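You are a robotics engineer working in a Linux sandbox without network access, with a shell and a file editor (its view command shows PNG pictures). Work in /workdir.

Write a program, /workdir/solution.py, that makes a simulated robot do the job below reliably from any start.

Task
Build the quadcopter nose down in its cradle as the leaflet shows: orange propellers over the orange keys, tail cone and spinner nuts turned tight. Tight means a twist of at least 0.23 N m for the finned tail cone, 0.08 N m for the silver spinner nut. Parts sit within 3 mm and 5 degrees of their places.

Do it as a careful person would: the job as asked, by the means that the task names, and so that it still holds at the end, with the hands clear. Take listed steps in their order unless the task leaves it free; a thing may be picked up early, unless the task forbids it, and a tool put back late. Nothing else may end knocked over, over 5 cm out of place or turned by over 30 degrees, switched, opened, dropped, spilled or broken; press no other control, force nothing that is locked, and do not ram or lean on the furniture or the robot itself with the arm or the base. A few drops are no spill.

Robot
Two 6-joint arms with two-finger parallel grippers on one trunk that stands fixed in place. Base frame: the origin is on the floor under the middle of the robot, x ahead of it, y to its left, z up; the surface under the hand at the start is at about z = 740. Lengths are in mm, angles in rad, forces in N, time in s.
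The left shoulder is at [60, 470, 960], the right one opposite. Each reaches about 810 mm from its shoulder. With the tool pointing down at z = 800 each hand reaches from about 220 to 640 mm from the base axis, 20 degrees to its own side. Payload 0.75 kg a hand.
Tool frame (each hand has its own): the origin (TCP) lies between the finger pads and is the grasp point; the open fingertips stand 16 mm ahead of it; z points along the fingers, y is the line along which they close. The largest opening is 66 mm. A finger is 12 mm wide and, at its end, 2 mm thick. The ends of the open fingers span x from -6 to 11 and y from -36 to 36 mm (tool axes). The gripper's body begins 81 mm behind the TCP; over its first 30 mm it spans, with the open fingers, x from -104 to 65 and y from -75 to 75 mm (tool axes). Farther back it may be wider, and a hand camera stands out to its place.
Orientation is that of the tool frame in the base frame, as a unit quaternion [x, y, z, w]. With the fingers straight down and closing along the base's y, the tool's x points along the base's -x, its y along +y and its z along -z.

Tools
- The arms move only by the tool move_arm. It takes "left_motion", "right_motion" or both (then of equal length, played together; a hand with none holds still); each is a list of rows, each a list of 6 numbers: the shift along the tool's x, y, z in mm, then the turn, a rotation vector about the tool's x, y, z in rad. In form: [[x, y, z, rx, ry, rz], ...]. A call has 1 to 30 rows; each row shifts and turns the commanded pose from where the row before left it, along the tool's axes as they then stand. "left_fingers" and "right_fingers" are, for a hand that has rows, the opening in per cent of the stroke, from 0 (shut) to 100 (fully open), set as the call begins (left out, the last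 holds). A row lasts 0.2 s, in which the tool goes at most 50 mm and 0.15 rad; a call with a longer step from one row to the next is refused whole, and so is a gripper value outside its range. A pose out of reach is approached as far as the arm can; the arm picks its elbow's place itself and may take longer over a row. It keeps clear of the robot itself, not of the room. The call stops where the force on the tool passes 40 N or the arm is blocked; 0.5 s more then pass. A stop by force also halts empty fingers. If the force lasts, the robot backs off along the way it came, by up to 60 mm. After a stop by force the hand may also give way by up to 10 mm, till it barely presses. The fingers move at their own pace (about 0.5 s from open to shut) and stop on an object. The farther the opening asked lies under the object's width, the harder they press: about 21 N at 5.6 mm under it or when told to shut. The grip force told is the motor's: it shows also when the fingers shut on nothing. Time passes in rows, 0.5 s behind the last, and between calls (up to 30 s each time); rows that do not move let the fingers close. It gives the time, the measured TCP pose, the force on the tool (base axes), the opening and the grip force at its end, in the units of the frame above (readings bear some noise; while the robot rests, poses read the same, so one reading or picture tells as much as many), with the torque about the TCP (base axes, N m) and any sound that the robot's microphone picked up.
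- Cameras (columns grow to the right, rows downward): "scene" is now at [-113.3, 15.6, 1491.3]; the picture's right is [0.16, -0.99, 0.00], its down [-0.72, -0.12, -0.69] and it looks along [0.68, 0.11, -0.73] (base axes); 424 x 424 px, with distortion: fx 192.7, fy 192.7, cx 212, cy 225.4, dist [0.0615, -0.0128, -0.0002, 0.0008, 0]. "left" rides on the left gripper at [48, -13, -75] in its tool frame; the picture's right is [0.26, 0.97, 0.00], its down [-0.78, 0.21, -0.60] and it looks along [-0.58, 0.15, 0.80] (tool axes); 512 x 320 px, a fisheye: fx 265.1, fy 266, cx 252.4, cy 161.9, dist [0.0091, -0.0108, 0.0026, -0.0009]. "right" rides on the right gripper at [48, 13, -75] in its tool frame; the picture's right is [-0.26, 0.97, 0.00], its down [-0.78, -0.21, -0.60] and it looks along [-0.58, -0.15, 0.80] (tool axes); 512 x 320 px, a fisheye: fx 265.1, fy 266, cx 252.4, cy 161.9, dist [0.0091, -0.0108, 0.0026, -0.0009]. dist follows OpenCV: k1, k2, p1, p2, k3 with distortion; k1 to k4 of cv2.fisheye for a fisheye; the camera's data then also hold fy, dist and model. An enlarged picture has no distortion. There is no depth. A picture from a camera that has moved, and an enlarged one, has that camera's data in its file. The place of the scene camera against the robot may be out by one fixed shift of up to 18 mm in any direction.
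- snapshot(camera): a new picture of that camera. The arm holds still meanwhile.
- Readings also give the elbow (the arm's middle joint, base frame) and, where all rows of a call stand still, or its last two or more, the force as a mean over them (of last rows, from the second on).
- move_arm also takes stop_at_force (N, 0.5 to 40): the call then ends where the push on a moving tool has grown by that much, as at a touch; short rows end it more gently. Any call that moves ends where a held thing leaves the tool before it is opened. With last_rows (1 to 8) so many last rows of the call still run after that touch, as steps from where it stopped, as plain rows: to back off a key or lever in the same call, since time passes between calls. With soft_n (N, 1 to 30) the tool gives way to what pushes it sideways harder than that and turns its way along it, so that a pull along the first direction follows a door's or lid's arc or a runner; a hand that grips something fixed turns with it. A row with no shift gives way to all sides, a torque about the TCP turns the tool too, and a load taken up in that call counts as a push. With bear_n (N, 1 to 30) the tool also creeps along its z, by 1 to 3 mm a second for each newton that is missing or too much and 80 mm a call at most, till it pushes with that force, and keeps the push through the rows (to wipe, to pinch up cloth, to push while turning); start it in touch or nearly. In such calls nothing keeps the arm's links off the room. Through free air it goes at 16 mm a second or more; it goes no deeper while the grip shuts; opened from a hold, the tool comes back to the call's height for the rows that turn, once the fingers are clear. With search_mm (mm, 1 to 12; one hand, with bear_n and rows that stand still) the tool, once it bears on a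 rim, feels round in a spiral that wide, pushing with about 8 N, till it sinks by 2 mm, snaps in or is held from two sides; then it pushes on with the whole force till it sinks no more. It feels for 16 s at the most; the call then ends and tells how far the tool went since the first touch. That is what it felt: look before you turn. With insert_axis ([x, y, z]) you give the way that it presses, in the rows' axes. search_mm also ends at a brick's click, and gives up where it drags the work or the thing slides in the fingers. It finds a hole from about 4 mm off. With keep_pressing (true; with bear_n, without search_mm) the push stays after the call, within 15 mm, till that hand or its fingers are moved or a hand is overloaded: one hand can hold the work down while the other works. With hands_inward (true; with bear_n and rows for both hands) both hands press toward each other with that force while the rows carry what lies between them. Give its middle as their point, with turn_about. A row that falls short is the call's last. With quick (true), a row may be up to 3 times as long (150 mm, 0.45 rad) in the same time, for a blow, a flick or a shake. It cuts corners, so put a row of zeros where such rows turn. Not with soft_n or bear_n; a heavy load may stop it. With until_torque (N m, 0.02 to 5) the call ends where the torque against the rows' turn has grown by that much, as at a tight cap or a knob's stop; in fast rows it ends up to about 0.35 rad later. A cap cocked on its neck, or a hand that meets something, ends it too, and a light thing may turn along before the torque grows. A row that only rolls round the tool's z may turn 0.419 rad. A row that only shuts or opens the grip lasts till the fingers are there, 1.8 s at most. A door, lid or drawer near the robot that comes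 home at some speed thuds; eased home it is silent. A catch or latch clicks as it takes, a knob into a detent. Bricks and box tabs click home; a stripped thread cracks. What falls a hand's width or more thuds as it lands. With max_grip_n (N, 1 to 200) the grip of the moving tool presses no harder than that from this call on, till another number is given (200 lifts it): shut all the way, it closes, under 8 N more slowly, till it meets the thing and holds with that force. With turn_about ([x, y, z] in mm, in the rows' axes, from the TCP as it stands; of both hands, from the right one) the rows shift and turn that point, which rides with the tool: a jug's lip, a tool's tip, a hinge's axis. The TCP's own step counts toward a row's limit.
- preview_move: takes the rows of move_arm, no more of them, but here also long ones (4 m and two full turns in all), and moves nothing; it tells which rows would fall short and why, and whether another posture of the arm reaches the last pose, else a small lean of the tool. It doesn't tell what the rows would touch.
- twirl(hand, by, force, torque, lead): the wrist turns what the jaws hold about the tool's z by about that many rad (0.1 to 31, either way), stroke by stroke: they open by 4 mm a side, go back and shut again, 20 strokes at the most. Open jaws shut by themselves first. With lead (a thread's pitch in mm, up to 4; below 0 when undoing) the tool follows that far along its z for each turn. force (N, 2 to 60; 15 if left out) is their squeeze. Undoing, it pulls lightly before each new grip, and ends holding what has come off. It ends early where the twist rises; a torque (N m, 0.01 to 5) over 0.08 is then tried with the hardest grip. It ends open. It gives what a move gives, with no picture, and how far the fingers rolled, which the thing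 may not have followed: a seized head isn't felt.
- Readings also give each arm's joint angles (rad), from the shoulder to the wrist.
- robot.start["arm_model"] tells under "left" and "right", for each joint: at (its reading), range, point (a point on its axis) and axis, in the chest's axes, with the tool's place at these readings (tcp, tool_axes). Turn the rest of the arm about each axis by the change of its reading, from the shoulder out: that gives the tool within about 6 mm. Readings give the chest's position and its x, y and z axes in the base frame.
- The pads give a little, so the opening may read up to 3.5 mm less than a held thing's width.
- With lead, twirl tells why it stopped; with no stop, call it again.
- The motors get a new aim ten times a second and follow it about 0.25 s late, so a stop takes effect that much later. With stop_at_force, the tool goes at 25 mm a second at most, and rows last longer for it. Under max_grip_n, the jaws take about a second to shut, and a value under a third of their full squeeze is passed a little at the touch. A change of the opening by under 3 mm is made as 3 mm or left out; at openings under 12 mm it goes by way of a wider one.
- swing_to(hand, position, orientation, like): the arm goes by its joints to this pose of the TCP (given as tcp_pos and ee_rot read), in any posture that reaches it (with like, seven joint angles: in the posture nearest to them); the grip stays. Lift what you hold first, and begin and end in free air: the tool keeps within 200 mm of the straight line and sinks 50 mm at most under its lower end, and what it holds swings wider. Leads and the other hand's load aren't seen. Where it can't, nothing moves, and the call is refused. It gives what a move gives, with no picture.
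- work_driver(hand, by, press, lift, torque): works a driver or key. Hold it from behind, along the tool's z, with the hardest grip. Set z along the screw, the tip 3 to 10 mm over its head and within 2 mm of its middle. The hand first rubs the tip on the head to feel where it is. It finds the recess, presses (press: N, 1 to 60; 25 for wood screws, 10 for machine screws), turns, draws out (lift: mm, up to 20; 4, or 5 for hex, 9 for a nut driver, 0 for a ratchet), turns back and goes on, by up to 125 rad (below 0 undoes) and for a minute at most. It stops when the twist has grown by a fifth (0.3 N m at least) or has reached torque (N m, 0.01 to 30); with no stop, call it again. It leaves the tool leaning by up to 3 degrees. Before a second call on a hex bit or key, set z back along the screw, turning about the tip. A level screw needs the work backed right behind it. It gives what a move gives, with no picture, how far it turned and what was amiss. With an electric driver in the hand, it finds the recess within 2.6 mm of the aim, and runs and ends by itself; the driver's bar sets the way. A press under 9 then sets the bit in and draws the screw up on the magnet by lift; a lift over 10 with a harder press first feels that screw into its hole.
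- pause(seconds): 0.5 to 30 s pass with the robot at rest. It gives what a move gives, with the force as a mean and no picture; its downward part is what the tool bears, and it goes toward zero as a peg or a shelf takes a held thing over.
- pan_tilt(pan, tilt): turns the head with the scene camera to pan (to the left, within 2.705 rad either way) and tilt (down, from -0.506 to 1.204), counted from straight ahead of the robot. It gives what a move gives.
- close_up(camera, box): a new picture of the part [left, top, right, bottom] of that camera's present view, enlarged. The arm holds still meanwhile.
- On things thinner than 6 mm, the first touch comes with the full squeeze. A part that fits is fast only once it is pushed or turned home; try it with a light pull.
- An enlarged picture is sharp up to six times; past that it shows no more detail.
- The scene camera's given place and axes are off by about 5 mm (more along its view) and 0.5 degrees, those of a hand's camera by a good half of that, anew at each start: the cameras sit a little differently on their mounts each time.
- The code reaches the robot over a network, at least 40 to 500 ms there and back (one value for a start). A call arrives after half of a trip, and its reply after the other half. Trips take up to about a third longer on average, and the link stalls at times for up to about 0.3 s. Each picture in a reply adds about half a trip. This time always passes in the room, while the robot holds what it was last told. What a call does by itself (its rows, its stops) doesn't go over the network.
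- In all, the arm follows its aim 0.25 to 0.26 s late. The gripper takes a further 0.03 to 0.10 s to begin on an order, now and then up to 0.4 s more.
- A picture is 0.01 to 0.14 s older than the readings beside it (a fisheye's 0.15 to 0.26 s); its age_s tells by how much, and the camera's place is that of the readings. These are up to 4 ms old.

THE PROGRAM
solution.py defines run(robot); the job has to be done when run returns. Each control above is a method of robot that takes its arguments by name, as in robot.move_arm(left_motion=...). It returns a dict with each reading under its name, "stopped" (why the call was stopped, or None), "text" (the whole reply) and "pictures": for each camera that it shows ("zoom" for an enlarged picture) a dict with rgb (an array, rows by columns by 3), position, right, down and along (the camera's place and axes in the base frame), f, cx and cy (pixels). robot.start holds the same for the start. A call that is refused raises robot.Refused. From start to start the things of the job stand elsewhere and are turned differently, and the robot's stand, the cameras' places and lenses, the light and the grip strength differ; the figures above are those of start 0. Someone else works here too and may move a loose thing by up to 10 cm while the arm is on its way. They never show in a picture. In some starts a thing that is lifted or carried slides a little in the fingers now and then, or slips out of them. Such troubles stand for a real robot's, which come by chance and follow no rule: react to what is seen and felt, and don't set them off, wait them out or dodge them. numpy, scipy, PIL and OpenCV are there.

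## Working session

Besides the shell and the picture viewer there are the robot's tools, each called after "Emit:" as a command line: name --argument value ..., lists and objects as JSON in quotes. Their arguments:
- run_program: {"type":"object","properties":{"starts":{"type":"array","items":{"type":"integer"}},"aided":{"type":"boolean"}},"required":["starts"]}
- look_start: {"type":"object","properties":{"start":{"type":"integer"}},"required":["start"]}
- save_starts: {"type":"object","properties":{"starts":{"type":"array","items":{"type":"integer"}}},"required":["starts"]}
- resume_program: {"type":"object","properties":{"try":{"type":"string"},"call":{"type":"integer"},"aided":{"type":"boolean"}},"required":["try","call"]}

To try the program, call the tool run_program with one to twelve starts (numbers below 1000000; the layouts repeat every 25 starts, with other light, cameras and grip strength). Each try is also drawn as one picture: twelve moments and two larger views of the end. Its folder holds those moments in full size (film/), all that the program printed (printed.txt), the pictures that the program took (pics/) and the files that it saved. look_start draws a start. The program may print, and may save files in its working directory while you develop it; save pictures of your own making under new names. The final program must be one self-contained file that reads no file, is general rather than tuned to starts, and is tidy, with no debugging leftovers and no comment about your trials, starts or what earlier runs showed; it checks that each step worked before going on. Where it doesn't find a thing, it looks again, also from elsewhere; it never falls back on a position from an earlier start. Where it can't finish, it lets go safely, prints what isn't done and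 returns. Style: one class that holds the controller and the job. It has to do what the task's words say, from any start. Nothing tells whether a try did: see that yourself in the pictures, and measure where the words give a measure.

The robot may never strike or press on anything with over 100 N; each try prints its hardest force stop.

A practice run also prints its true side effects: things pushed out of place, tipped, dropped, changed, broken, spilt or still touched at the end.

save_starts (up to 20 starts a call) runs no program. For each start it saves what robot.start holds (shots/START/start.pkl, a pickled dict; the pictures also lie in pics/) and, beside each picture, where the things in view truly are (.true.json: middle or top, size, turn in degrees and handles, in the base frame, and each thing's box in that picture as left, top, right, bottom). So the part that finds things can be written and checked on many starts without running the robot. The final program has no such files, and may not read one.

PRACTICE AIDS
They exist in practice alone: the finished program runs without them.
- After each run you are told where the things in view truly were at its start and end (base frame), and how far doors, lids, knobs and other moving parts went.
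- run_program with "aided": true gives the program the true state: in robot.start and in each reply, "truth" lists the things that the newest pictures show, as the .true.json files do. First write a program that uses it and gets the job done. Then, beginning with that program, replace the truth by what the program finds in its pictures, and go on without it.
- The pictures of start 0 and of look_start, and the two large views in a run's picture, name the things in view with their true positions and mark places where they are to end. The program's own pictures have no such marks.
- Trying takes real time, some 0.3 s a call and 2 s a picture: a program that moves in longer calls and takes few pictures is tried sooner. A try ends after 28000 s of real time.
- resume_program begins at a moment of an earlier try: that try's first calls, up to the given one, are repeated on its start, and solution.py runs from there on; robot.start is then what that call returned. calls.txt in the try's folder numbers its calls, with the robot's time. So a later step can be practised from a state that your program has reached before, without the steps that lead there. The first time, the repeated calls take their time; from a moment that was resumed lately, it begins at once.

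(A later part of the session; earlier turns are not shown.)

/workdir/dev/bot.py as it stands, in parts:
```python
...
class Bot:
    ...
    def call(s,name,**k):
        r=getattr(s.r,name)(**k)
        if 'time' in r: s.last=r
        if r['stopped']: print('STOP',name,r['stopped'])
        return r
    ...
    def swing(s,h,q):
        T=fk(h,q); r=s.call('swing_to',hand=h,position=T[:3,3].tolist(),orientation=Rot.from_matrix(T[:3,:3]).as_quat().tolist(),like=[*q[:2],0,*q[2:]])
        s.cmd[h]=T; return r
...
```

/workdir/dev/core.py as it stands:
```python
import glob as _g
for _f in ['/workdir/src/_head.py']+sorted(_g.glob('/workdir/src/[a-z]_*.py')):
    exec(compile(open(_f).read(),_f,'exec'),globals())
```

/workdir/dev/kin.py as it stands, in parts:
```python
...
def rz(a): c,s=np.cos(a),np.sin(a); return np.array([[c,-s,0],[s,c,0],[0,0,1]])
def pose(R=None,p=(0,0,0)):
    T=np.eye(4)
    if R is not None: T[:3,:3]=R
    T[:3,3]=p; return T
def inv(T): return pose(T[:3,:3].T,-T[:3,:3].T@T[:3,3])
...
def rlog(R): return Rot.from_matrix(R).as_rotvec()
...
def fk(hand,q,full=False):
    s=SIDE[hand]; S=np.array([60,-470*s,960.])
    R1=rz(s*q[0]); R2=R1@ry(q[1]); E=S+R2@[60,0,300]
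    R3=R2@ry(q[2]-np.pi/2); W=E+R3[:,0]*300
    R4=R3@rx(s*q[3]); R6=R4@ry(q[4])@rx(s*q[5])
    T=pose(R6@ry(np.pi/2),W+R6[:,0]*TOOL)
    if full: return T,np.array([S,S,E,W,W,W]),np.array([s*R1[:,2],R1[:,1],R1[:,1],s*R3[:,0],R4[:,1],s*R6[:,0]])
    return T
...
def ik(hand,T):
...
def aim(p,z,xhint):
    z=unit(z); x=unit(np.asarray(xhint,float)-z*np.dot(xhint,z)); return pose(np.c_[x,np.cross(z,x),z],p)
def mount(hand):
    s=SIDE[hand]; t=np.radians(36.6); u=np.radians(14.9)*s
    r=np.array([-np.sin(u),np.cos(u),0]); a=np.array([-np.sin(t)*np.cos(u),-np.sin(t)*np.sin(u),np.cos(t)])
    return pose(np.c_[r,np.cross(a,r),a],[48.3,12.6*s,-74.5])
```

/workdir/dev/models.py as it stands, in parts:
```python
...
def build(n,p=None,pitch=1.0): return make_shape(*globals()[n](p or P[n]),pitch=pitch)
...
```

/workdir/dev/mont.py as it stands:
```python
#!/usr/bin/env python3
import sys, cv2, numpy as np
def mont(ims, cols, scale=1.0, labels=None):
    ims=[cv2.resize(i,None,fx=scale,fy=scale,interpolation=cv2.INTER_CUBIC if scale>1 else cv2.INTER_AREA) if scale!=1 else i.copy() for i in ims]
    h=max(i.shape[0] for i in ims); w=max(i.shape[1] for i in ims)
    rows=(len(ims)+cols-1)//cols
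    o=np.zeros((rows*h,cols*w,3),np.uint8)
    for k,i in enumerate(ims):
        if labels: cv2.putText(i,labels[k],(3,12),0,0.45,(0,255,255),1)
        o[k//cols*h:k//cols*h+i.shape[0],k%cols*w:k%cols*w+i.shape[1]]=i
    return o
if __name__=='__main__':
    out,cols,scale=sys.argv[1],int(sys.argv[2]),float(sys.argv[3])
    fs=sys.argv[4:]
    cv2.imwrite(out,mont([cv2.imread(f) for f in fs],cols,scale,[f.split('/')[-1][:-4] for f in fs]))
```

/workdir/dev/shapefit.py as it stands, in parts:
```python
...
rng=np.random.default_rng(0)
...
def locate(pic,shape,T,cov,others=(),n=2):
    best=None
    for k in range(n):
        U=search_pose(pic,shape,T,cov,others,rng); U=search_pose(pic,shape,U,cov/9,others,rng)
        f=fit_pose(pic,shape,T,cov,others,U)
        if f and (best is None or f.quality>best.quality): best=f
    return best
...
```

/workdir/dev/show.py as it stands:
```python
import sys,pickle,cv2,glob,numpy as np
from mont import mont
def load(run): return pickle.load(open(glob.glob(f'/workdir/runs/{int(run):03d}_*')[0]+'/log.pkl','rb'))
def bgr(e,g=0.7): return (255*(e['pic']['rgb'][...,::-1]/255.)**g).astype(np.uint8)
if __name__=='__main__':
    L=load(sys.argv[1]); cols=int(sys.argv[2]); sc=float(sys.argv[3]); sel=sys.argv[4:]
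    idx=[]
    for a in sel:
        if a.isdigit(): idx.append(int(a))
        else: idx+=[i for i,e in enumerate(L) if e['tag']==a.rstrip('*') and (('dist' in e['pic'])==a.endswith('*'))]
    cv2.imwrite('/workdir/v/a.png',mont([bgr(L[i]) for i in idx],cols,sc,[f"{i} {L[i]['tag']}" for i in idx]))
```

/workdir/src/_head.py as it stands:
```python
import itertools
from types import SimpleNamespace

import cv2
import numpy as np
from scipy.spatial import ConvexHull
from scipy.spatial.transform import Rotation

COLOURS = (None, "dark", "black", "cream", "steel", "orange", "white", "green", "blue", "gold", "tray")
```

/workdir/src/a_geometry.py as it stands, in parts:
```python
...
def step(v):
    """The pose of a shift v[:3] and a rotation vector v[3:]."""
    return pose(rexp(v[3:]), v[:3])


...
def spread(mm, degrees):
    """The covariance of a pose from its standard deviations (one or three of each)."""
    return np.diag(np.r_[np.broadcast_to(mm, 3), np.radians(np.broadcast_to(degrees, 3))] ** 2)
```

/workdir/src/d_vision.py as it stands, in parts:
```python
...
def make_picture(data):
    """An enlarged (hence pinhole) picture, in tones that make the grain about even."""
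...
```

Emit:
run_program --starts '[3,4,5]'

```text
start 3: the program ran to its end; ended at 423 s after 366 calls; force stops 0; side effects: none; picture: runs/006_start3/film.png
truly, at the start (base frame, mm): keyed fuselage middle [566.0, -198.0, 832.0], turned -89.0 degrees; green slim pack middle [487.0, -476.0, 770.0], turned 175.0 degrees; round controller middle [312.0, -363.0, 757.0], turned 75.0 degrees; motor wing middle [356.0, 328.0, 777.0], turned -174.0 degrees; orange propeller middle [436.0, -199.0, 761.0], turned -69.0 degrees; motor wing middle [335.0, 9.0, 775.0], turned -95.0 degrees; white propeller middle [437.0, -306.0, 761.0], turned -69.0 degrees; motor wing middle [546.0, 124.0, 775.0], turned 79.0 degrees; orange propeller middle [486.0, -198.0, 761.0], turned -69.0 degrees; motor wing middle [403.0, 152.0, 775.0], turned 15.0 degrees; white propeller middle [487.0, -305.0, 761.0], turned -69.0 degrees; finned tail cone middle [629.0, -324.0, 779.0], turned -118.0 degrees; silver spinner nut middle [417.0, 90.0, 749.0], turned 42.0 degrees; silver spinner nut middle [346.0, -113.0, 749.0], turned 167.0 degrees; silver spinner nut middle [335.0, -160.0, 755.0], turned 102.0 degrees; craft parts holder middle [466.0, -274.0, 752.0], turned -89.0 degrees
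truly, at the end (base frame, mm): keyed fuselage middle [566.0, -198.0, 832.0], turned -89.0 degrees; green slim pack middle [487.0, -476.0, 770.0], turned 175.0 degrees; round controller middle [312.0, -363.0, 757.0], turned 75.0 degrees; motor wing middle [356.0, 328.0, 777.0], turned -174.0 degrees; orange propeller middle [436.0, -199.0, 761.0], turned -69.0 degrees; motor wing middle [335.0, 9.0, 775.0], turned -95.0 degrees; white propeller middle [437.0, -306.0, 761.0], turned -69.0 degrees; motor wing middle [546.0, 124.0, 775.0], turned 79.0 degrees; orange propeller middle [486.0, -198.0, 761.0], turned -69.0 degrees; motor wing middle [403.0, 152.0, 775.0], turned 15.0 degrees; white propeller middle [487.0, -305.0, 761.0], turned -69.0 degrees; finned tail cone middle [629.0, -324.0, 779.0], turned -118.0 degrees; silver spinner nut middle [417.0, 90.0, 749.0], turned 42.0 degrees; silver spinner nut middle [346.0, -113.0, 749.0], turned 167.0 degrees; silver spinner nut middle [516.0, -367.0, 755.0], turned 8.0 degrees; silver spinner nut middle [335.0, -160.0, 755.0], turned 102.0 degrees

start 4: the program ran to its end; ended at 484 s after 366 calls; force stops 0; side effects: none; picture: runs/006_start4/film.png
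truly, at the start (base frame, mm): keyed fuselage middle [491.0, -246.0, 832.0], turned -89.0 degrees; green slim pack middle [671.0, -351.0, 770.0], turned 57.0 degrees; round controller middle [335.0, -457.0, 756.0], turned -87.0 degrees; motor wing middle [348.0, 126.0, 775.0], turned -14.0 degrees; orange propeller middle [361.0, -248.0, 761.0], turned -69.0 degrees; motor wing middle [295.0, 300.0, 775.0], turned 87.0 degrees; white propeller middle [363.0, -355.0, 761.0], turned -69.0 degrees; motor wing middle [473.0, 72.0, 778.0], turned 105.0 degrees; orange propeller middle [411.0, -247.0, 761.0], turned -69.0 degrees; motor wing middle [584.0, 242.0, 754.0], turned -93.0 degrees; white propeller middle [413.0, -354.0, 761.0], turned -69.0 degrees; finned tail cone middle [488.0, -371.0, 781.0], turned -44.0 degrees; silver spinner nut middle [608.0, -156.0, 749.0], turned 19.0 degrees; silver spinner nut middle [321.0, 5.0, 749.0], turned 16.0 degrees; silver spinner nut middle [389.0, -29.0, 749.0], turned 111.0 degrees; silver spinner nut middle [267.0, -187.0, 747.0], turned -7.0 degrees
truly, at the end (base frame, mm): keyed fuselage middle [491.0, -246.0, 832.0], turned -89.0 degrees; green slim pack middle [671.0, -351.0, 770.0], turned 57.0 degrees; round controller middle [335.0, -457.0, 756.0], turned -87.0 degrees; motor wing middle [348.0, 126.0, 775.0], turned -14.0 degrees; orange propeller middle [361.0, -248.0, 761.0], turned -69.0 degrees; motor wing middle [295.0, 300.0, 775.0], turned 87.0 degrees; white propeller middle [363.0, -355.0, 761.0], turned -69.0 degrees; motor wing middle [473.0, 72.0, 778.0], turned 105.0 degrees; orange propeller middle [411.0, -247.0, 761.0], turned -69.0 degrees; motor wing middle [584.0, 242.0, 754.0],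 turned -93.0 degrees; white propeller middle [413.0, -354.0, 761.0], turned -69.0 degrees; finned tail cone middle [488.0, -371.0, 781.0], turned -44.0 degrees; silver spinner nut middle [321.0, 5.0, 749.0], turned 16.0 degrees; silver spinner nut middle [389.0, -29.0, 749.0], turned 111.0 degrees; silver spinner nut middle [267.0, -187.0, 747.0], turned -7.0 degrees; craft parts holder middle [393.0, -322.0, 752.0], turned -89.0 degrees

start 5: the program ran to its end; ended at 471 s after 366 calls; force stops 0; side effects: none; picture: runs/006_start5/film.png
truly, at the start (base frame, mm): keyed fuselage middle [501.0, -278.0, 832.0], turned -92.0 degrees; green slim pack middle [312.0, -136.0, 770.0], turned -167.0 degrees; round controller middle [253.0, -405.0, 759.0], turned 15.0 degrees; motor wing middle [613.0, 212.0, 775.0], turned -73.0 degrees; orange propeller middle [371.0, -273.0, 761.0], turned -72.0 degrees; motor wing middle [267.0, 218.0, 757.0], turned -96.0 degrees; white propeller middle [367.0, -380.0, 761.0], turned -72.0 degrees; motor wing middle [424.0, 70.0, 775.0], turned -129.0 degrees; orange propeller middle [421.0, -275.0, 761.0], turned -72.0 degrees; motor wing middle [459.0, 297.0, 756.0], turned -39.0 degrees; white propeller middle [417.0, -382.0, 761.0], turned -72.0 degrees; finned tail cone middle [523.0, -475.0, 779.0], turned -171.0 degrees; silver spinner nut middle [587.0, -142.0, 749.0], turned -173.0 degrees; silver spinner nut middle [289.0, -564.0, 749.0], turned -100.0 degrees; silver spinner nut middle [574.0, -224.0, 749.0], turned 114.0 degrees; silver spinner nut middle [435.0, -500.0, 749.0], turned 177.0 degrees
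truly, at the end (base frame, mm): keyed fuselage middle [501.0, -278.0, 832.0], turned -92.0 degrees; green slim pack middle [312.0, -136.0, 770.0], turned -167.0 degrees; round controller middle [253.0, -405.0, 759.0], turned 15.0 degrees; motor wing middle [613.0, 212.0, 775.0], turned -73.0 degrees; orange propeller middle [371.0, -273.0, 761.0], turned -72.0 degrees; motor wing middle [267.0, 218.0, 757.0], turned -96.0 degrees; white propeller middle [367.0, -380.0, 761.0], turned -72.0 degrees; motor wing middle [424.0, 70.0, 775.0], turned -129.0 degrees; orange propeller middle [421.0, -275.0, 761.0], turned -72.0 degrees; motor wing middle [459.0, 297.0, 756.0], turned -39.0 degrees; white propeller middle [417.0, -382.0, 761.0], turned -72.0 degrees; finned tail cone middle [523.0, -475.0, 779.0], turned -171.0 degrees; silver spinner nut middle [289.0, -564.0, 749.0], turned -100.0 degrees; silver spinner nut middle [435.0, -500.0, 749.0], turned 177.0 degrees; craft parts holder middle [398.0, -349.0, 752.0], turned -92.0 degrees; wing holder middle [410.0, 235.0, 755.0], turned -90.0 degrees
```

```bash
ls /workdir/runs; df -h /workdir | tail -1
```

```text
002_start0
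003_start0
004_start0
005_start0
006_start3
006_start4
006_start5
/dev/vda        252G  1.9G   80G   3% /
```

```bash
cd /workdir; for s in 3 4 5; do stat -c '%y %n' runs/006_start$s/solution.py runs/006_start$s/log.pkl runs/006_start$s/film.png | cut -c12-19,36-; done
sed -i "s|def load(run): .*|def load(run,s=''): return pickle.load(open(glob.glob(f'/workdir/runs/{int(run):03d}_start{s or \"*\"}')[0]+'/log.pkl','rb'))|" dev/show.py
cat > dev/cal1.py <<'E'
from shapefit import *
import kin,pickle
sh=build('cradle'); out={}
for s,c in ((3,(510,-9)),(4,(500,15)),(5,(450,-35))):
    L=load(6,s); pic=make_picture(L[1]['pic'])
    W=pose(rz(np.pi/2),(*c,740))
    f=locate(pic,sh,inv(pic.told)@W,spread(12,(0.5,0.5,5)),n=3); W=pic.told@f.pose; print(s,f.quality,W[:3,3],np.degrees(rlog(W[:3,:3]@rz(-np.pi/2))))
    rows=[]
    for e in L[2:]:
        pic=make_picture(e['pic']); f=locate(pic,sh,inv(pic.told)@W,spread(16,3))
        if f and f.quality<0.65: f=locate(pic,sh,inv(pic.told)@W,spread(25,4),n=5)
        if f and f.quality>0.6: rows.append(dict(h=e['cam'],tag=e['tag'],told=pic.told,rel=f.pose,H=f.information,q=f.quality,read=e['read'],cmd=e['cmd'][e['cam']],pic=e['pic']))
    print(len(rows),len(L)-2,np.mean([r['q'] for r in rows]))
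    out[s]=(W,rows)
pickle.dump(out,open('/workdir/dev/cal1.pkl','wb'))
E
cd dev; time python3 cal1.py
```

```text
11:22:05 runs/006_start3/solution.py
11:26:08 runs/006_start3/log.pkl
00:00:00 runs/006_start3/film.png
11:22:05 runs/006_start4/solution.py
11:26:27 runs/006_start4/log.pkl
00:00:00 runs/006_start4/film.png
11:22:02 runs/006_start5/solution.py
11:26:22 runs/006_start5/log.pkl
00:00:00 runs/006_start5/film.png
3 0.8977885902459951 [503.03 -10.31 731.39] [-0.15 -0.05  0.29]
120 120 0.8387388741694773
4 0.8544271688180225 [497.7   14.63 729.6 ] [-0.27 -0.36  0.25]
120 120 0.8634388392195814
5 0.9255668510228547 [448.08 -31.44 731.14] [ 0.33 -0.38  0.19]
120 120 0.8655677041635469
real	0m50.765s
user	1m38.665s
sys	0m1.625s
```

```bash
cd /workdir/dev; export OPENBLAS_NUM_THREADS=1; cat > cal2.py <<'E'
from shapefit import *
import kin,pickle
D=pickle.load(open('cal1.pkl','rb'))
def grav(h,q):
    T,Pj,A=kin.fk(h,q,True)
    ms=[(0.8,Pj[1]+(Pj[2]-Pj[1])*0.65,1),(0.75,Pj[2]+(Pj[3]-Pj[2])*0.55,2),(0.75,Pj[3]+T[:3,2]*75,5),(0.1,Pj[3]+T[:3,2]*90-T[:3,0]*70,5)]
    return np.array([sum(np.cross(p-Pj[j],[0,0,-9.81*m])@A[j] for m,p,k in ms if k>=j) for j in range(6)])/1000
def prep(r,h):
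    q=np.array(r['read'][h+'_joint angles'])[[0,1,3,4,5,6]]
    T,Pj,A=kin.fk(h,q,True)
    C=r['told']; Ci=inv(C)
    J=np.array([np.r_[Ci[:3,:3]@np.cross(A[j],C[:3,3]-Pj[j]),Ci[:3,:3]@A[j]] for j in range(6)]).T
    return q,J,grav(h,q)
def fit(s,h,feat,verbose=True):
    W,rows=D[s]; rows=[r for r in rows if r['h']==h]
    pre=[prep(r,h) for r in rows]
    n=feat(*pre[0][::2],rows[0],h).shape[1]; x=np.zeros(12+n)
    Mt=inv(kin.mount(h))
    def res(x):
        out=[]
        for r,(q,J,tau) in zip(rows,pre):
            dq=feat(q,tau,r,h)@x[12:]
            T0=kin.fk(h,q); C=kin.fk(h,q+dq)@inv(T0)@r['told']@step(x[6:12])
            Ct=W@step(x[:6])@inv(r['rel'])
            out.append(gap(C@Mt,Ct@Mt))
        return np.array(out)
    from scipy.optimize import least_squares
    wt=np.r_[[1]*3,[200]*3]
    pr=np.r_[[.05]*3,[100]*3,[.2]*3,[50]*3,[3]*n]
    o=least_squares(lambda x:np.r_[(res(x)*wt).ravel(),x*pr],x,max_nfev=8); x=o.x; R=res(x)*[1,1,1,57.3,57.3,57.3]
    if verbose: print(s,h,'rms',R.std(0),'W',x[:3],'mount',x[6:9],np.degrees(x[9:12]),'\n   ',np.degrees(x[12:]))
    return x,R,pre,rows
f0=lambda q,t,r,h:np.eye(6)
f1=lambda q,t,r,h:np.c_[np.eye(6),np.diag(t)[:,1:]]
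if __name__=='__main__':
  for s in D:
    for h in ('left','right'):
        fit(s,h,f0); x,R,pre,rows=fit(s,h,f1)
  print(np.c_[R,[p[2] for p in pre]][:32])
E
python3 cal2.py
```

```text
3 left rms [0.24 0.28 0.3  0.07 0.05 0.09] W [10.12 16.1   8.22] mount [-2.15 -0.84 -1.22] [-0.21 -0.09  0.12] 
    [-1.1  -0.17 -0.43  2.45  2.75 -5.55]
3 left rms [0.24 0.27 0.3  0.07 0.05 0.08] W [10.37 16.11  7.72] mount [-2.15 -0.86 -1.19] [-0.21 -0.09  0.11] 
    [-1.11 -0.16 -0.11  2.45  2.75 -5.54  0.   -0.07  0.   -0.13  3.31]
3 right rms [0.23 0.3  0.27 0.07 0.05 0.04] W [10.24 10.92 12.4 ] mount [-0.52  0.57 -4.21] [-0.27 -0.05  0.  ] 
    [ 1.22 -0.28 -0.23 -3.72 -0.03  1.13]
3 right rms [0.24 0.29 0.25 0.07 0.06 0.04] W [10.09 11.08 10.25] mount [-0.51  0.31 -3.71] [-0.28 -0.04  0.  ] 
    [ 1.23 -0.18 -1.15 -3.73  0.02  1.13  0.01  0.24  0.14 -0.46  0.83]
4 left rms [0.27 0.22 0.32 0.06 0.04 0.05] W [-11.63   1.12   7.43] mount [-0.61  0.21 -1.06] [-0.17  0.19  0.14] 
    [-0.15  0.08  0.13 -0.81 -1.46 -0.86]
4 left rms [0.27 0.21 0.23 0.06 0.05 0.04] W [-12.45   0.53   9.66] mount [-0.61  0.46 -1.49] [-0.18  0.18  0.14] 
    [-0.12  0.02 -1.13 -0.83 -1.38 -0.83 -0.    0.3  -0.27 -0.46 -1.28]
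4 right rms [0.39 0.3  0.36 0.06 0.06 0.05] W [-10.59  10.2    9.02] mount [ 0.03 -0.57 -1.17] [ 0.2  -0.04 -0.1 ] 
    [-0.87 -0.1  -0.43  3.48  1.31 -2.89]
4 right rms [0.37 0.3  0.32 0.06 0.07 0.05] W [-10.82  10.69   8.16] mount [ 0.04 -0.63 -1.08] [ 0.21 -0.04 -0.1 ] 
    [-0.86 -0.18 -1.36  3.5   1.38 -2.89  0.01  0.25  0.12 -0.38 -1.11]
5 left rms [0.5  0.44 0.43 0.09 0.08 0.06] W [-18.57   8.26  10.77] mount [ 2.65  2.26 -2.28] [ 0.13 -0.06 -0.06] 
    [-1.11 -0.33 -0.63  2.21  2.6  -4.93]
5 left rms [0.51 0.45 0.37 0.09 0.07 0.06] W [-18.95   8.04   8.67] mount [ 2.64  1.89 -1.74] [ 0.13 -0.06 -0.05] 
    [-1.09  0.11 -1.32  2.18  2.57 -4.9  -0.03  0.15  0.16  0.04  1.03]
5 right rms [0.22 0.24 0.27 0.06 0.05 0.04] W [-16.11  18.05   5.77] mount [ 1.62  0.56 -2.81] [-0.05  0.05 -0.05] 
    [ 0.25  0.36 -0.3   0.17  2.41 -1.22]
5 right rms [0.23 0.23 0.27 0.06 0.05 0.04] W [-15.43  17.22   7.59] mount [ 1.62  0.73 -3.11] [-0.05  0.05 -0.05] 
    [ 0.25  0.36 -0.94  0.15  2.44 -1.24 -0.01  0.15 -0.24 -0.32  0.65]
[[-0.04  0.5  -0.35  0.21  0.08  0.06  0.    5.65  3.97 -0.04  0.3   0.03]
 [-0.18 -0.24 -0.55 -0.03  0.04  0.02  0.    7.15  3.84 -0.09  0.14  0.01]
 [ 0.13  0.24  0.23 -0.01 -0.    0.    0.    7.24  3.92 -0.15  0.2   0.01]
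 [ 0.13  0.09 -0.23 -0.01 -0.02  0.12  0.    7.75  3.73 -0.09  0.04  0.01]
 [-0.36  0.07  0.09  0.05  0.03 -0.01  0.    6.85  3.87 -0.    0.17 -0.  ]
 [-0.3  -0.16  0.04 -0.02  0.01 -0.01  0.    7.42  3.88  0.08  0.17  0.  ]
 [-0.04 -0.12  0.49 -0.03 -0.   -0.04  0.    7.38  3.82  0.14  0.12  0.01]
 [ 0.34 -0.11 -0.03 -0.05  0.03 -0.06  0.    7.75  3.82  0.26  0.09  0.01]
 [ 0.32  0.21 -0.37  0.04  0.04  0.03  0.    7.78  3.83 -0.19  0.11 -0.02]
 [ 0.13  0.09  0.3  -0.05 -0.05  0.02  0.    7.94  3.84 -0.11  0.13  0.01]
 [ 0.11 -0.18  0.06 -0.04 -0.03 -0.02  0.    7.86  3.84 -0.09  0.13  0.01]
 [-0.08  0.22 -0.15 -0.03 -0.02 -0.02  0.    7.86  3.85 -0.08  0.14  0.01]
 [-0.11 -0.01  0.13 -0.04 -0.03  0.    0.    7.87  3.86 -0.09  0.15  0.02]
 [ 0.25  0.18  0.2  -0.04 -0.03 -0.01  0.    7.86  3.86 -0.09  0.15  0.02]
 [-0.02 -0.15 -0.05 -0.06 -0.03 -0.01  0.    7.79  3.86 -0.09  0.14  0.01]
 [ 0.29 -0.03 -0.15 -0.06 -0.07 -0.03  0.    7.82  3.85 -0.09  0.14  0.01]
 [ 0.21 -0.03 -0.19 -0.05 -0.05 -0.01  0.    7.9   3.83 -0.09  0.13  0.01]
 [ 0.17 -0.02 -0.05 -0.04 -0.04 -0.01  0.    7.91  3.84 -0.1   0.13  0.01]
 [ 0.05 -0.2  -0.04 -0.08 -0.05 -0.02  0.    7.89  3.82 -0.1   0.11  0.01]
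 [-0.05 -0.3   0.06 -0.07  0.   -0.01  0.    7.87  3.83 -0.08  0.12  0.01]
 [ 0.63 -0.41 -0.57  0.07 -0.17  0.12  0.    5.56  3.86 -0.17  0.22  0.03]
 [-0.09  0.07  0.51  0.03 -0.05  0.03  0.    8.86  3.65 -0.07  0.12 -0.  ]
 [-0.08 -0.28 -0.03 -0.03 -0.04 -0.01  0.    6.01  3.93  0.09  0.32  0.02]
 [ 0.36 -0.42  0.59 -0.02 -0.01 -0.03  0.    8.91  3.68  0.19  0.02  0.01]
 [-0.23  0.12 -0.48  0.06 -0.01  0.01  0.    6.06  3.82 -0.26  0.13 -0.03]
 [ 0.    0.13 -0.08  0.03 -0.08 -0.04  0.    7.55  3.79  0.25  0.07 -0.02]
 [ 0.04  0.3   0.44 -0.03  0.01  0.06  0.    8.69  3.79 -0.12  0.09 -0.  ]
 [ 0.37  0.37  0.18 -0.06 -0.07 -0.04  0.    8.22  3.83 -0.11  0.12  0.01]
 [-0.67 -0.77 -0.95 -0.22  0.22 -0.01  0.    8.43  3.65 -0.2   0.04 -0.02]
 [ 0.12 -0.16 -0.02 -0.02  0.02 -0.01  0.    7.03  3.89  0.01  0.17  0.02]
 [-0.01 -0.3   0.26 -0.02  0.04 -0.01  0.    7.    3.88  0.03  0.17  0.01]
 [-0.04 -0.27  0.19 -0.02  0.01 -0.01  0.    7.01  3.9   0.03  0.19  0.01]]
```

```bash
cd /workdir
cat >> dev/bot.py <<'E'
def jac(h,q):
    T,P,A=fk(h,q,True); return np.r_[np.cross(A,T[:3,3]-P).T,A.T]
def qfine(b,h):
    q=b.q(h); T=b.T(h); C=pose(np.array(b.last['chest axes']).T,np.array(b.last['chest position']))@pose(p=[0,0,-960])
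    T=inv(C)@T; F=fk(h,q); J=jac(h,q); e=np.r_[T[:3,3]-F[:3,3],rlog(T[:3,:3]@F[:3,:3].T)]
    w=np.r_[[1/.1]*3,[1/.0007]*3]**2
    return q+np.linalg.solve(J.T@(J*w[:,None])+np.eye(6)/.0008**2,J.T@(w*e))
def jrows(b,seq,**k):
    for h,cs in seq.items():
        rows=[]
        for c in cs:
            T=fk(h,c); D=inv(b.cmd[h])@T; rows.append([*map(float,D[:3,3]),*map(float,rlog(D[:3,:3]))]); b.cmd[h]=T
        k[h+'_motion']=rows
    return b.call('move_arm',**k)
E
cat > solution.py <<'E'
import sys,os; print('numpy' in sys.modules, os.environ.get('OPENBLAS_NUM_THREADS'),os.environ.get('OMP_NUM_THREADS')); sys.path.insert(0,'/workdir/dev')
from bot import *
np.set_printoptions(precision=1,suppress=True,linewidth=200)
def run(robot):
    b=Bot(robot); rng=np.random.default_rng(1)
    c0={'left':ik('left',aim([400,200,1020],[0.1,-0.1,-1],[-1,0,0]))[0],'right':ik('right',aim([560,-150,1020],[0.6,0.4,-1],[-1,0,0]))[0]}
    print(c0)
    for h in c0: b.swing(h,c0[h])
    def play(seq,tag):
        jrows(b,{h:[c0[h]+np.array(s)/1000 for s in seq] for h in c0})
        print(tag,*[1000*(qfine(b,h)-c0[h]) for h in c0])
    o=np.ones(6); sg=np.array([1,1,-1,1,1,1.])
    for n in (1,3,8):
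      for s in (1,-1):
        for rep in range(3):
            a=sg*s*rng.uniform(40,50)
            play([a*.5,a,a]+[a*(1-(i+1)/n) for i in range(n)],f'A n={n} s={s}')
    A=np.array([10,18,18,10,8,10])*sg
    for amp,n,hold in ((2,12,1),(3,20,1),(2,28,1),(2,14,2)):
      for s in (1,-1,1,-1):
        a=sg*s*45
        jrows(b,{h:[c0[h]+a/2000,c0[h]+a/1000,c0[h]+a/1000,c0[h]+a/2000,c0[h]] for h in c0})
        play([A*amp*(1-0.6*i/(n-1))*(-1)**i for i in range(n) for _ in range(hold)]+[0*o],f'B amp={amp} n={n} hold={hold} s={s}')
    for k in (1.0,1.2,1.4,1.6,1.8,2.0,2.4):
        for s in (1,-1,-1,1):
            play([A*k*s,0*o],f'C k={k} s={s}')
E
```

```text
(no output)
```

Emit:
run_program --starts '[0]'

```text
start 0: the program crashed; ended at 61 s after 30 calls; force stops 0; side effects: none; picture: runs/007_start0/film.png
truly, at the start (base frame, mm): keyed fuselage middle [483.0, -61.0, 832.0], turned -90.0 degrees; green slim pack middle [548.0, 71.0, 770.0], turned 57.0 degrees; round controller middle [372.0, 56.0, 753.0], turned -172.0 degrees; motor wing middle [306.0, 296.0, 775.0], turned -82.0 degrees; orange propeller middle [353.0, -62.0, 761.0], turned -70.0 degrees; motor wing middle [594.0, 470.0, 777.0], turned 45.0 degrees; white propeller middle [354.0, -169.0, 761.0], turned -70.0 degrees; motor wing middle [513.0, 271.0, 775.0], turned -178.0 degrees; orange propeller middle [403.0, -62.0, 761.0], turned -70.0 degrees; motor wing middle [542.0, 173.0, 775.0], turned 101.0 degrees; white propeller middle [404.0, -169.0, 761.0], turned -70.0 degrees; finned tail cone middle [676.0, -133.0, 775.0], turned -110.0 degrees; silver spinner nut middle [599.0, -335.0, 749.0], turned -121.0 degrees; silver spinner nut middle [319.0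, 125.0, 749.0], turned -112.0 degrees; silver spinner nut middle [400.0, -314.0, 749.0], turned 31.0 degrees; silver spinner nut middle [413.0, -254.0, 755.0], turned -63.0 degrees
truly, at the end (base frame, mm): keyed fuselage middle [483.0, -61.0, 832.0], turned -90.0 degrees; green slim pack middle [548.0, 71.0, 770.0], turned 57.0 degrees; round controller middle [372.0, 56.0, 753.0], turned -172.0 degrees; motor wing middle [306.0, 296.0, 775.0], turned -82.0 degrees; orange propeller middle [353.0, -62.0, 761.0], turned -70.0 degrees; motor wing middle [594.0, 470.0, 777.0], turned 45.0 degrees; white propeller middle [354.0, -169.0, 761.0], turned -70.0 degrees; motor wing middle [513.0, 271.0, 775.0], turned -178.0 degrees; orange propeller middle [403.0, -62.0, 761.0], turned -70.0 degrees; motor wing middle [542.0, 173.0, 775.0], turned 101.0 degrees; white propeller middle [404.0, -169.0, 761.0], turned -70.0 degrees; finned tail cone middle [676.0, -133.0, 775.0], turned -110.0 degrees; silver spinner nut middle [599.0, -335.0, 749.0], turned -121.0 degrees; silver spinner nut middle [319.0, 125.0, 749.0], turned -112.0 degrees; silver spinner nut middle [400.0, -314.0, 749.0], turned 31.0 degrees; silver spinner nut middle [413.0, -254.0, 755.0], turned -63.0 degrees
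A n=1 s=-1 [ -6.5   1.3  19.3  -0.7  -0.5 -13.9] [-0.3  8.9 27.  -7.9 -9.8 -7.8]
A n=3 s=1 [ 4.  35.7 -9.   2.8 10.2  7.7] [ 3.5 35.2  2.2  0.3  5.8  3. ]
A n=3 s=1 [ 5.1 33.8 -4.3  2.6  7.8  7.2] [ 5.9 34.4 -0.1 -1.2 10.3  8.1]
A n=3 s=1 [ 7.4 32.9  0.3 -0.4  2.4  7.5] [ 4.2 32.   1.4  4.1 14.6  4. ]
A n=3 s=-1 [-2.6  7.3 17.8 -3.9 -1.4 -0.7] [-3.   2.4 26.  -4.3 -2.1 -1.1]
A n=3 s=-1 [ -9.7   4.8  17.   -0.5   6.9 -11.4] [-5.   6.2 16.7 -1.2  8.3 -7.3]
A n=3 s=-1 [-5.8  5.1 14.7  0.4  3.2 -6. ] [-5.5 12.8 11.9 -3.8  7.  -5.9]
A n=8 s=1 [ 8.  24.8  6.7 -0.3  1.9  6.8] [ 8.2 33.5  3.1 -2.6  9.1  5.3]
A n=8 s=1 [ 2.  29.4  0.4  7.   4.5  2.7] [ 5.2 34.3  0.1  4.7 10.5 -1.1]
A n=8 s=1 [ 3.6 30.6 -3.4  2.8  9.5  1.8] [ 4.2 37.5 -3.6  0.9  9.6 -0.8]
A n=8 s=-1 [ -9.9   5.8  17.9  -0.5   0.9 -10. ] [-4.2  9.  14.3 -2.7  6.  -1.1]
A n=8 s=-1 [-8.2  9.4 10.3 -5.9  6.3 -4.7] [-6.4  4.4 24.4  0.3 -4.  -6.3]
A n=8 s=-1 [-6.5  8.9 13.7 -2.6  4.7 -2.6] [-5.1  5.4 22.9 -0.7 -1.9 -4.3]
B amp=2 n=12 hold=1 s=1 [-4.3 16.  13.4  2.9  2.4 -3. ] [ 0.6 24.4 14.5 -1.9  2.5 -3. ]
B amp=2 n=12 hold=1 s=-1 [-2.  19.5  4.2 -3.1  4.5 -1.3] [-4.4 25.7  4.   1.8  7.4 -8.9]
B amp=2 n=12 hold=1 s=1 [-1.8 17.  15.2  0.2  0.8  0.4] [-0.8 18.2 12.7  2.2  5.9 -4.1]
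B amp=2 n=12 hold=1 s=-1 [-3.5 18.8  1.5 -1.2 10.5 -2.3] [-3.5 21.8 13.5 -5.6  5.5 -2.1]
Traceback (most recent call last):
  File "solution.py", line 23, in run
    play([A*amp*(1-0.6*i/(n-1))*(-1)**i for i in range(n) for _ in range(hold)]+[0*o],f'B amp={amp} n={n} hold={hold} s={s}')
    ~~~~^^^^^^^^^^^^^^^^^^^^^^^^^^^^^^^^^^^^^^^^^^^^^^^^^^^^^^^^^^^^^^^^^^^^^^^^^^^^^^^^^^^^^^^^^^^^^^^^^^^^^^^^^^^^^^^^^^^^^
  File "solution.py", line 10, in play
    jrows(b,{h:[c0[h]+np.array(s)/1000 for s in seq] for h in c0})
    ~~~~~^^^^^^^^^^^^^^^^^^^^^^^^^^^^^^^^^^^^^^^^^^^^^^^^^^^^^^^^^
  File "/workdir/dev/bot.py", line 67, in jrows
    return b.call('move_arm',**k)
           ~~~~~~^^^^^^^^^^^^^^^^
  File "/workdir/dev/bot.py", line 11, in call
    r=getattr(s.r,name)(**k)
Refused: row 2 steps farther than a row can; nothing moved
```

```bash
cd /workdir; cat runs/007_start0/printed.txt | head -45
```

```text
True 1 1
{'left': array([0.7, 0.2, 1.5, 0. , 1.3, 0.7]), 'right': array([0.6, 0.4, 1.2, 0. , 0.9, 0.7])}
A n=1 s=1 [ 1.3 30.5  3.3  5.8 -0.6  4. ] [-1.8 35.7 -1.7  3.  12.6  3.6]
A n=1 s=1 [-2.6 21.4  8.9  6.1  5.3  2.5] [ 1.3 34.4 11.5  1.7 -1.   6.3]
A n=1 s=1 [ 2.1 32.6 -0.1  2.   5.8  5.7] [-0.1 27.4 19.6  4.9 -4.6  5.9]
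A n=1 s=-1 [-2.5  2.  25.3 -6.  -6.6 -1.4] [ -4.5   8.7  23.3  -2.2  -4.6 -10.5]
A n=1 s=-1 [-3.   9.6 17.3  0.  -4.  -4.3] [-2.3  8.9 15.7  1.7  3.4 -6.5]
A n=1 s=-1 [ -6.5   1.3  19.3  -0.7  -0.5 -13.9] [-0.3  8.9 27.  -7.9 -9.8 -7.8]
A n=3 s=1 [ 4.  35.7 -9.   2.8 10.2  7.7] [ 3.5 35.2  2.2  0.3  5.8  3. ]
A n=3 s=1 [ 5.1 33.8 -4.3  2.6  7.8  7.2] [ 5.9 34.4 -0.1 -1.2 10.3  8.1]
A n=3 s=1 [ 7.4 32.9  0.3 -0.4  2.4  7.5] [ 4.2 32.   1.4  4.1 14.6  4. ]
A n=3 s=-1 [-2.6  7.3 17.8 -3.9 -1.4 -0.7] [-3.   2.4 26.  -4.3 -2.1 -1.1]
A n=3 s=-1 [ -9.7   4.8  17.   -0.5   6.9 -11.4] [-5.   6.2 16.7 -1.2  8.3 -7.3]
A n=3 s=-1 [-5.8  5.1 14.7  0.4  3.2 -6. ] [-5.5 12.8 11.9 -3.8  7.  -5.9]
A n=8 s=1 [ 8.  24.8  6.7 -0.3  1.9  6.8] [ 8.2 33.5  3.1 -2.6  9.1  5.3]
A n=8 s=1 [ 2.  29.4  0.4  7.   4.5  2.7] [ 5.2 34.3  0.1  4.7 10.5 -1.1]
A n=8 s=1 [ 3.6 30.6 -3.4  2.8  9.5  1.8] [ 4.2 37.5 -3.6  0.9  9.6 -0.8]
A n=8 s=-1 [ -9.9   5.8  17.9  -0.5   0.9 -10. ] [-4.2  9.  14.3 -2.7  6.  -1.1]
A n=8 s=-1 [-8.2  9.4 10.3 -5.9  6.3 -4.7] [-6.4  4.4 24.4  0.3 -4.  -6.3]
A n=8 s=-1 [-6.5  8.9 13.7 -2.6  4.7 -2.6] [-5.1  5.4 22.9 -0.7 -1.9 -4.3]
B amp=2 n=12 hold=1 s=1 [-4.3 16.  13.4  2.9  2.4 -3. ] [ 0.6 24.4 14.5 -1.9  2.5 -3. ]
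B amp=2 n=12 hold=1 s=-1 [-2.  19.5  4.2 -3.1  4.5 -1.3] [-4.4 25.7  4.   1.8  7.4 -8.9]
B amp=2 n=12 hold=1 s=1 [-1.8 17.  15.2  0.2  0.8  0.4] [-0.8 18.2 12.7  2.2  5.9 -4.1]
B amp=2 n=12 hold=1 s=-1 [-3.5 18.8  1.5 -1.2 10.5 -2.3] [-3.5 21.8 13.5 -5.6  5.5 -2.1]
Traceback (most recent call last):
  File "solution.py", line 23, in run
    play([A*amp*(1-0.6*i/(n-1))*(-1)**i for i in range(n) for _ in range(hold)]+[0*o],f'B amp={amp} n={n} hold={hold} s={s}')
    ~~~~^^^^^^^^^^^^^^^^^^^^^^^^^^^^^^^^^^^^^^^^^^^^^^^^^^^^^^^^^^^^^^^^^^^^^^^^^^^^^^^^^^^^^^^^^^^^^^^^^^^^^^^^^^^^^^^^^^^^^
  File "solution.py", line 10, in play
    jrows(b,{h:[c0[h]+np.array(s)/1000 for s in seq] for h in c0})
    ~~~~~^^^^^^^^^^^^^^^^^^^^^^^^^^^^^^^^^^^^^^^^^^^^^^^^^^^^^^^^^
  File "/workdir/dev/bot.py", line 67, in jrows
    return b.call('move_arm',**k)
           ~~~~~~^^^^^^^^^^^^^^^^
  File "/workdir/dev/bot.py", line 11, in call
    r=getattr(s.r,name)(**k)
```

```bash
cd /workdir; python3 - <<'E'
s=open('solution.py').read()
s=s[:s.index("    for n in (1,3,8):")]+'''    A=np.array([10,18,18,10,8,10])*sg
    G=np.array([0,19,10,0,4,0.])
    for i in range(6): play([0*o],'still')
    for i in range(14): play([sg*(i+1)*2.5],f'ramp {(i+1)*2.5}')
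    for i in range(14): play([sg*(35-(i+1)*2.5)],f'ramp {35-(i+1)*2.5}')
    play([A*1.3*(1-0.6*i/11)*(-1)**i for i in range(12)]+[0*o],'B')
    for k in (0.6,0.8,1.0,1.2,1.4):
        for s in (1,1,-1,-1,-1,1):
            play([A*k*s,0*o],f'C k={k} s={s}')
'''
open('solution.py','w').write(s)
E
```

```text
(no output)
```

Emit:
run_program --starts '[0]' --aided true

```text
start 0: the program ran to its end; ended at 65 s after 67 calls; force stops 0; side effects: none; picture: runs/008_start0/film.png
truly, at the start (base frame, mm): keyed fuselage middle [483.0, -61.0, 832.0], turned -90.0 degrees; green slim pack middle [548.0, 71.0, 770.0], turned 57.0 degrees; round controller middle [372.0, 56.0, 753.0], turned -172.0 degrees; motor wing middle [306.0, 296.0, 775.0], turned -82.0 degrees; orange propeller middle [353.0, -62.0, 761.0], turned -70.0 degrees; motor wing middle [594.0, 470.0, 777.0], turned 45.0 degrees; white propeller middle [354.0, -169.0, 761.0], turned -70.0 degrees; motor wing middle [513.0, 271.0, 775.0], turned -178.0 degrees; orange propeller middle [403.0, -62.0, 761.0], turned -70.0 degrees; motor wing middle [542.0, 173.0, 775.0], turned 101.0 degrees; white propeller middle [404.0, -169.0, 761.0], turned -70.0 degrees; finned tail cone middle [676.0, -133.0, 775.0], turned -110.0 degrees; silver spinner nut middle [599.0, -335.0, 749.0], turned -121.0 degrees; silver spinner nut middle [319.0, 125.0, 749.0], turned -112.0 degrees; silver spinner nut middle [400.0, -314.0, 749.0], turned 31.0 degrees; silver spinner nut middle [413.0, -254.0, 755.0], turned -63.0 degrees
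truly, at the end (base frame, mm): keyed fuselage middle [483.0, -61.0, 832.0], turned -90.0 degrees; green slim pack middle [548.0, 71.0, 770.0], turned 57.0 degrees; round controller middle [372.0, 56.0, 753.0], turned -172.0 degrees; motor wing middle [306.0, 296.0, 775.0], turned -82.0 degrees; orange propeller middle [353.0, -62.0, 761.0], turned -70.0 degrees; motor wing middle [594.0, 470.0, 777.0], turned 45.0 degrees; white propeller middle [354.0, -169.0, 761.0], turned -70.0 degrees; motor wing middle [513.0, 271.0, 775.0], turned -178.0 degrees; orange propeller middle [403.0, -62.0, 761.0], turned -70.0 degrees; motor wing middle [542.0, 173.0, 775.0], turned 101.0 degrees; white propeller middle [404.0, -169.0, 761.0], turned -70.0 degrees; finned tail cone middle [676.0, -133.0, 775.0], turned -110.0 degrees; silver spinner nut middle [599.0, -335.0, 749.0], turned -121.0 degrees; silver spinner nut middle [319.0, 125.0, 749.0], turned -112.0 degrees; silver spinner nut middle [400.0, -314.0, 749.0], turned 31.0 degrees; silver spinner nut middle [413.0, -254.0, 755.0], turned -63.0 degrees
5 [ 3.6 32.9 -5.  10.5 11.3  2.7] [ 5.4 37.4 -1.6  6.3 13.  -1.3]
ramp 0.0 [ 2.8 24.4  6.5  1.4  0.6  3. ] [ 0.6 35.8  0.1  9.4 11.9 -7. ]
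B [ 0.8 21.7 10.2 -2.5  3.1 -2.2] [-0.3 18.1 16.7 -2.5  2.6  2.8]
C k=0.6 s=1 [ 0.8 22.   8.4  1.   6.4 -0.4] [ 0.  18.4  2.5  0.6 14.3  3.9]
C k=0.6 s=1 [ 1.  21.2  8.8  1.4  1.6 -0.4] [ 0.3 17.9  3.1 -1.7  9.7  5.7]
C k=0.6 s=-1 [-0.9 20.6  8.9  1.6  1.5 -2.3] [-0.5 18.  11.7 -4.   3.3  2.1]
C k=0.6 s=-1 [-0.7 20.3  9.   0.8  3.4 -2.2] [-0.5 18.  12.4 -0.6  2.7  3.5]
C k=0.6 s=-1 [-0.9 19.2 10.3  1.2  0.8 -3.2] [-0.5 17.7 12.8 -5.9  0.2  3.5]
C k=0.6 s=1 [-0.5 19.1 10.3  3.  -0.7 -1.2] [-0.6 17.4 12.5  1.7  3.9  3. ]
C k=0.8 s=1 [ 0.6 19.3 10.3  3.1 -1.1  0.3] [ 0.8 17.5 13.9  4.4  1.3 -1.2]
C k=0.8 s=1 [ 0.1 19.3  9.   4.2  3.4 -0. ] [ 1.  17.5 10.7  4.6  3.5 -1.1]
C k=0.8 s=-1 [-0.3 18.6 13.5 -1.  -2.9  0.2] [-0.9 17.8 12.1  6.6  3.2 -5.8]
C k=0.8 s=-1 [ 0.1 18.4 13.2 -1.3 -1.1  0.4] [-2.3 16.7 20.9  1.5 -3.  -9.2]
C k=0.8 s=-1 [-2.1 18.4 12.8 -0.5  0.8 -3.8] [-2.6 17.5 19.5 -4.2  2.4  2. ]
C k=0.8 s=1 [-0.8 18.3 12.4  2.4  1.  -0.4] [-2.4 17.3 15.5  8.3  2.3 -2.4]
C k=1.0 s=1 [-0.6 17.9 13.   2.1 -1.2  0.9] [-0.9 17.3 14.6  4.6  9.3  2.1]
C k=1.0 s=1 [ 0.  18.1 11.  -0.6  3.   0.4] [ 0.5 17.1 14.2  0.9  5.1  3.5]
C k=1.0 s=-1 [-2.  11.9 20.4 -1.6 -8.6 -0.7] [-0.7 17.1 14.  -6.1  6.3 -0.7]
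C k=1.0 s=-1 [-1.2 12.1 19.4 -5.  -2.7  0.1] [-0.8 17.2 14.1 -7.6  4.4 -0.4]
C k=1.0 s=-1 [-1.5 12.  19.3 -1.3 -5.3 -1.4] [-1.  16.8 14.  -7.7  4.2  2.6]
C k=1.0 s=1 [ 3.3 16.3  8.   1.5  7.9  5.4] [ 3.8 23.2  3.7  3.1  6.1  0.8]
C k=1.2 s=1 [ 3.8 19.7  4.8  2.   2.   5.6] [ 4.6 24.5  3.   5.1  9.2  4.2]
C k=1.2 s=1 [ 4.8 21.7  1.7  3.7  8.3  8.9] [ 4.9 24.1  5.6  1.2  3.6  8.3]
C k=1.2 s=-1 [-0.9 13.4 14.7 -3.9 -4.2 -3.9] [-2.1 21.9 16.  -6.   1.  -0.3]
C k=1.2 s=-1 [-1.8 13.1 15.  -5.   0.9 -4.2] [-2.7 21.8 15.7 -4.2  1.  -2.2]
C k=1.2 s=-1 [-1.6 10.3 18.6 -3.1  1.1 -3.1] [-3.3 21.8 14.9 -4.3  2.2 -2.4]
C k=1.2 s=1 [ 4.8 15.1 11.8  5.1  5.2  3.8] [ 2.9 21.5 10.3  6.4  3.6 -4. ]
C k=1.4 s=1 [ 5.4 20.2  7.2  4.   4.   5.2] [ 3.2 23.7  9.7  5.2  2.7  4.6]
C k=1.4 s=1 [ 4.1 20.1  8.5  3.5  2.2  3.6] [ 4.5 23.3 10.5  2.   6.3  9.7]
C k=1.4 s=-1 [-4.  10.1 21.8 -0.2 -6.  -3.7] [-2.2 10.9 28.4 -9.1 -1.2  1.2]
C k=1.4 s=-1 [-4.6  9.9 21.1 -4.8 -1.4 -3.6] [-3.1 11.5 26.3  1.2 -1.3 -3.4]
C k=1.4 s=-1 [-4.6  9.4 22.2  0.  -5.9 -4.1] [-3.1 10.3 21.4 -1.5  0.5 -2.9]
C k=1.4 s=1 [ 4.4 23.3  6.6  3.1  3.   0.2] [ 4.6 23.3 10.   6.6  2.9 -2.7]
```

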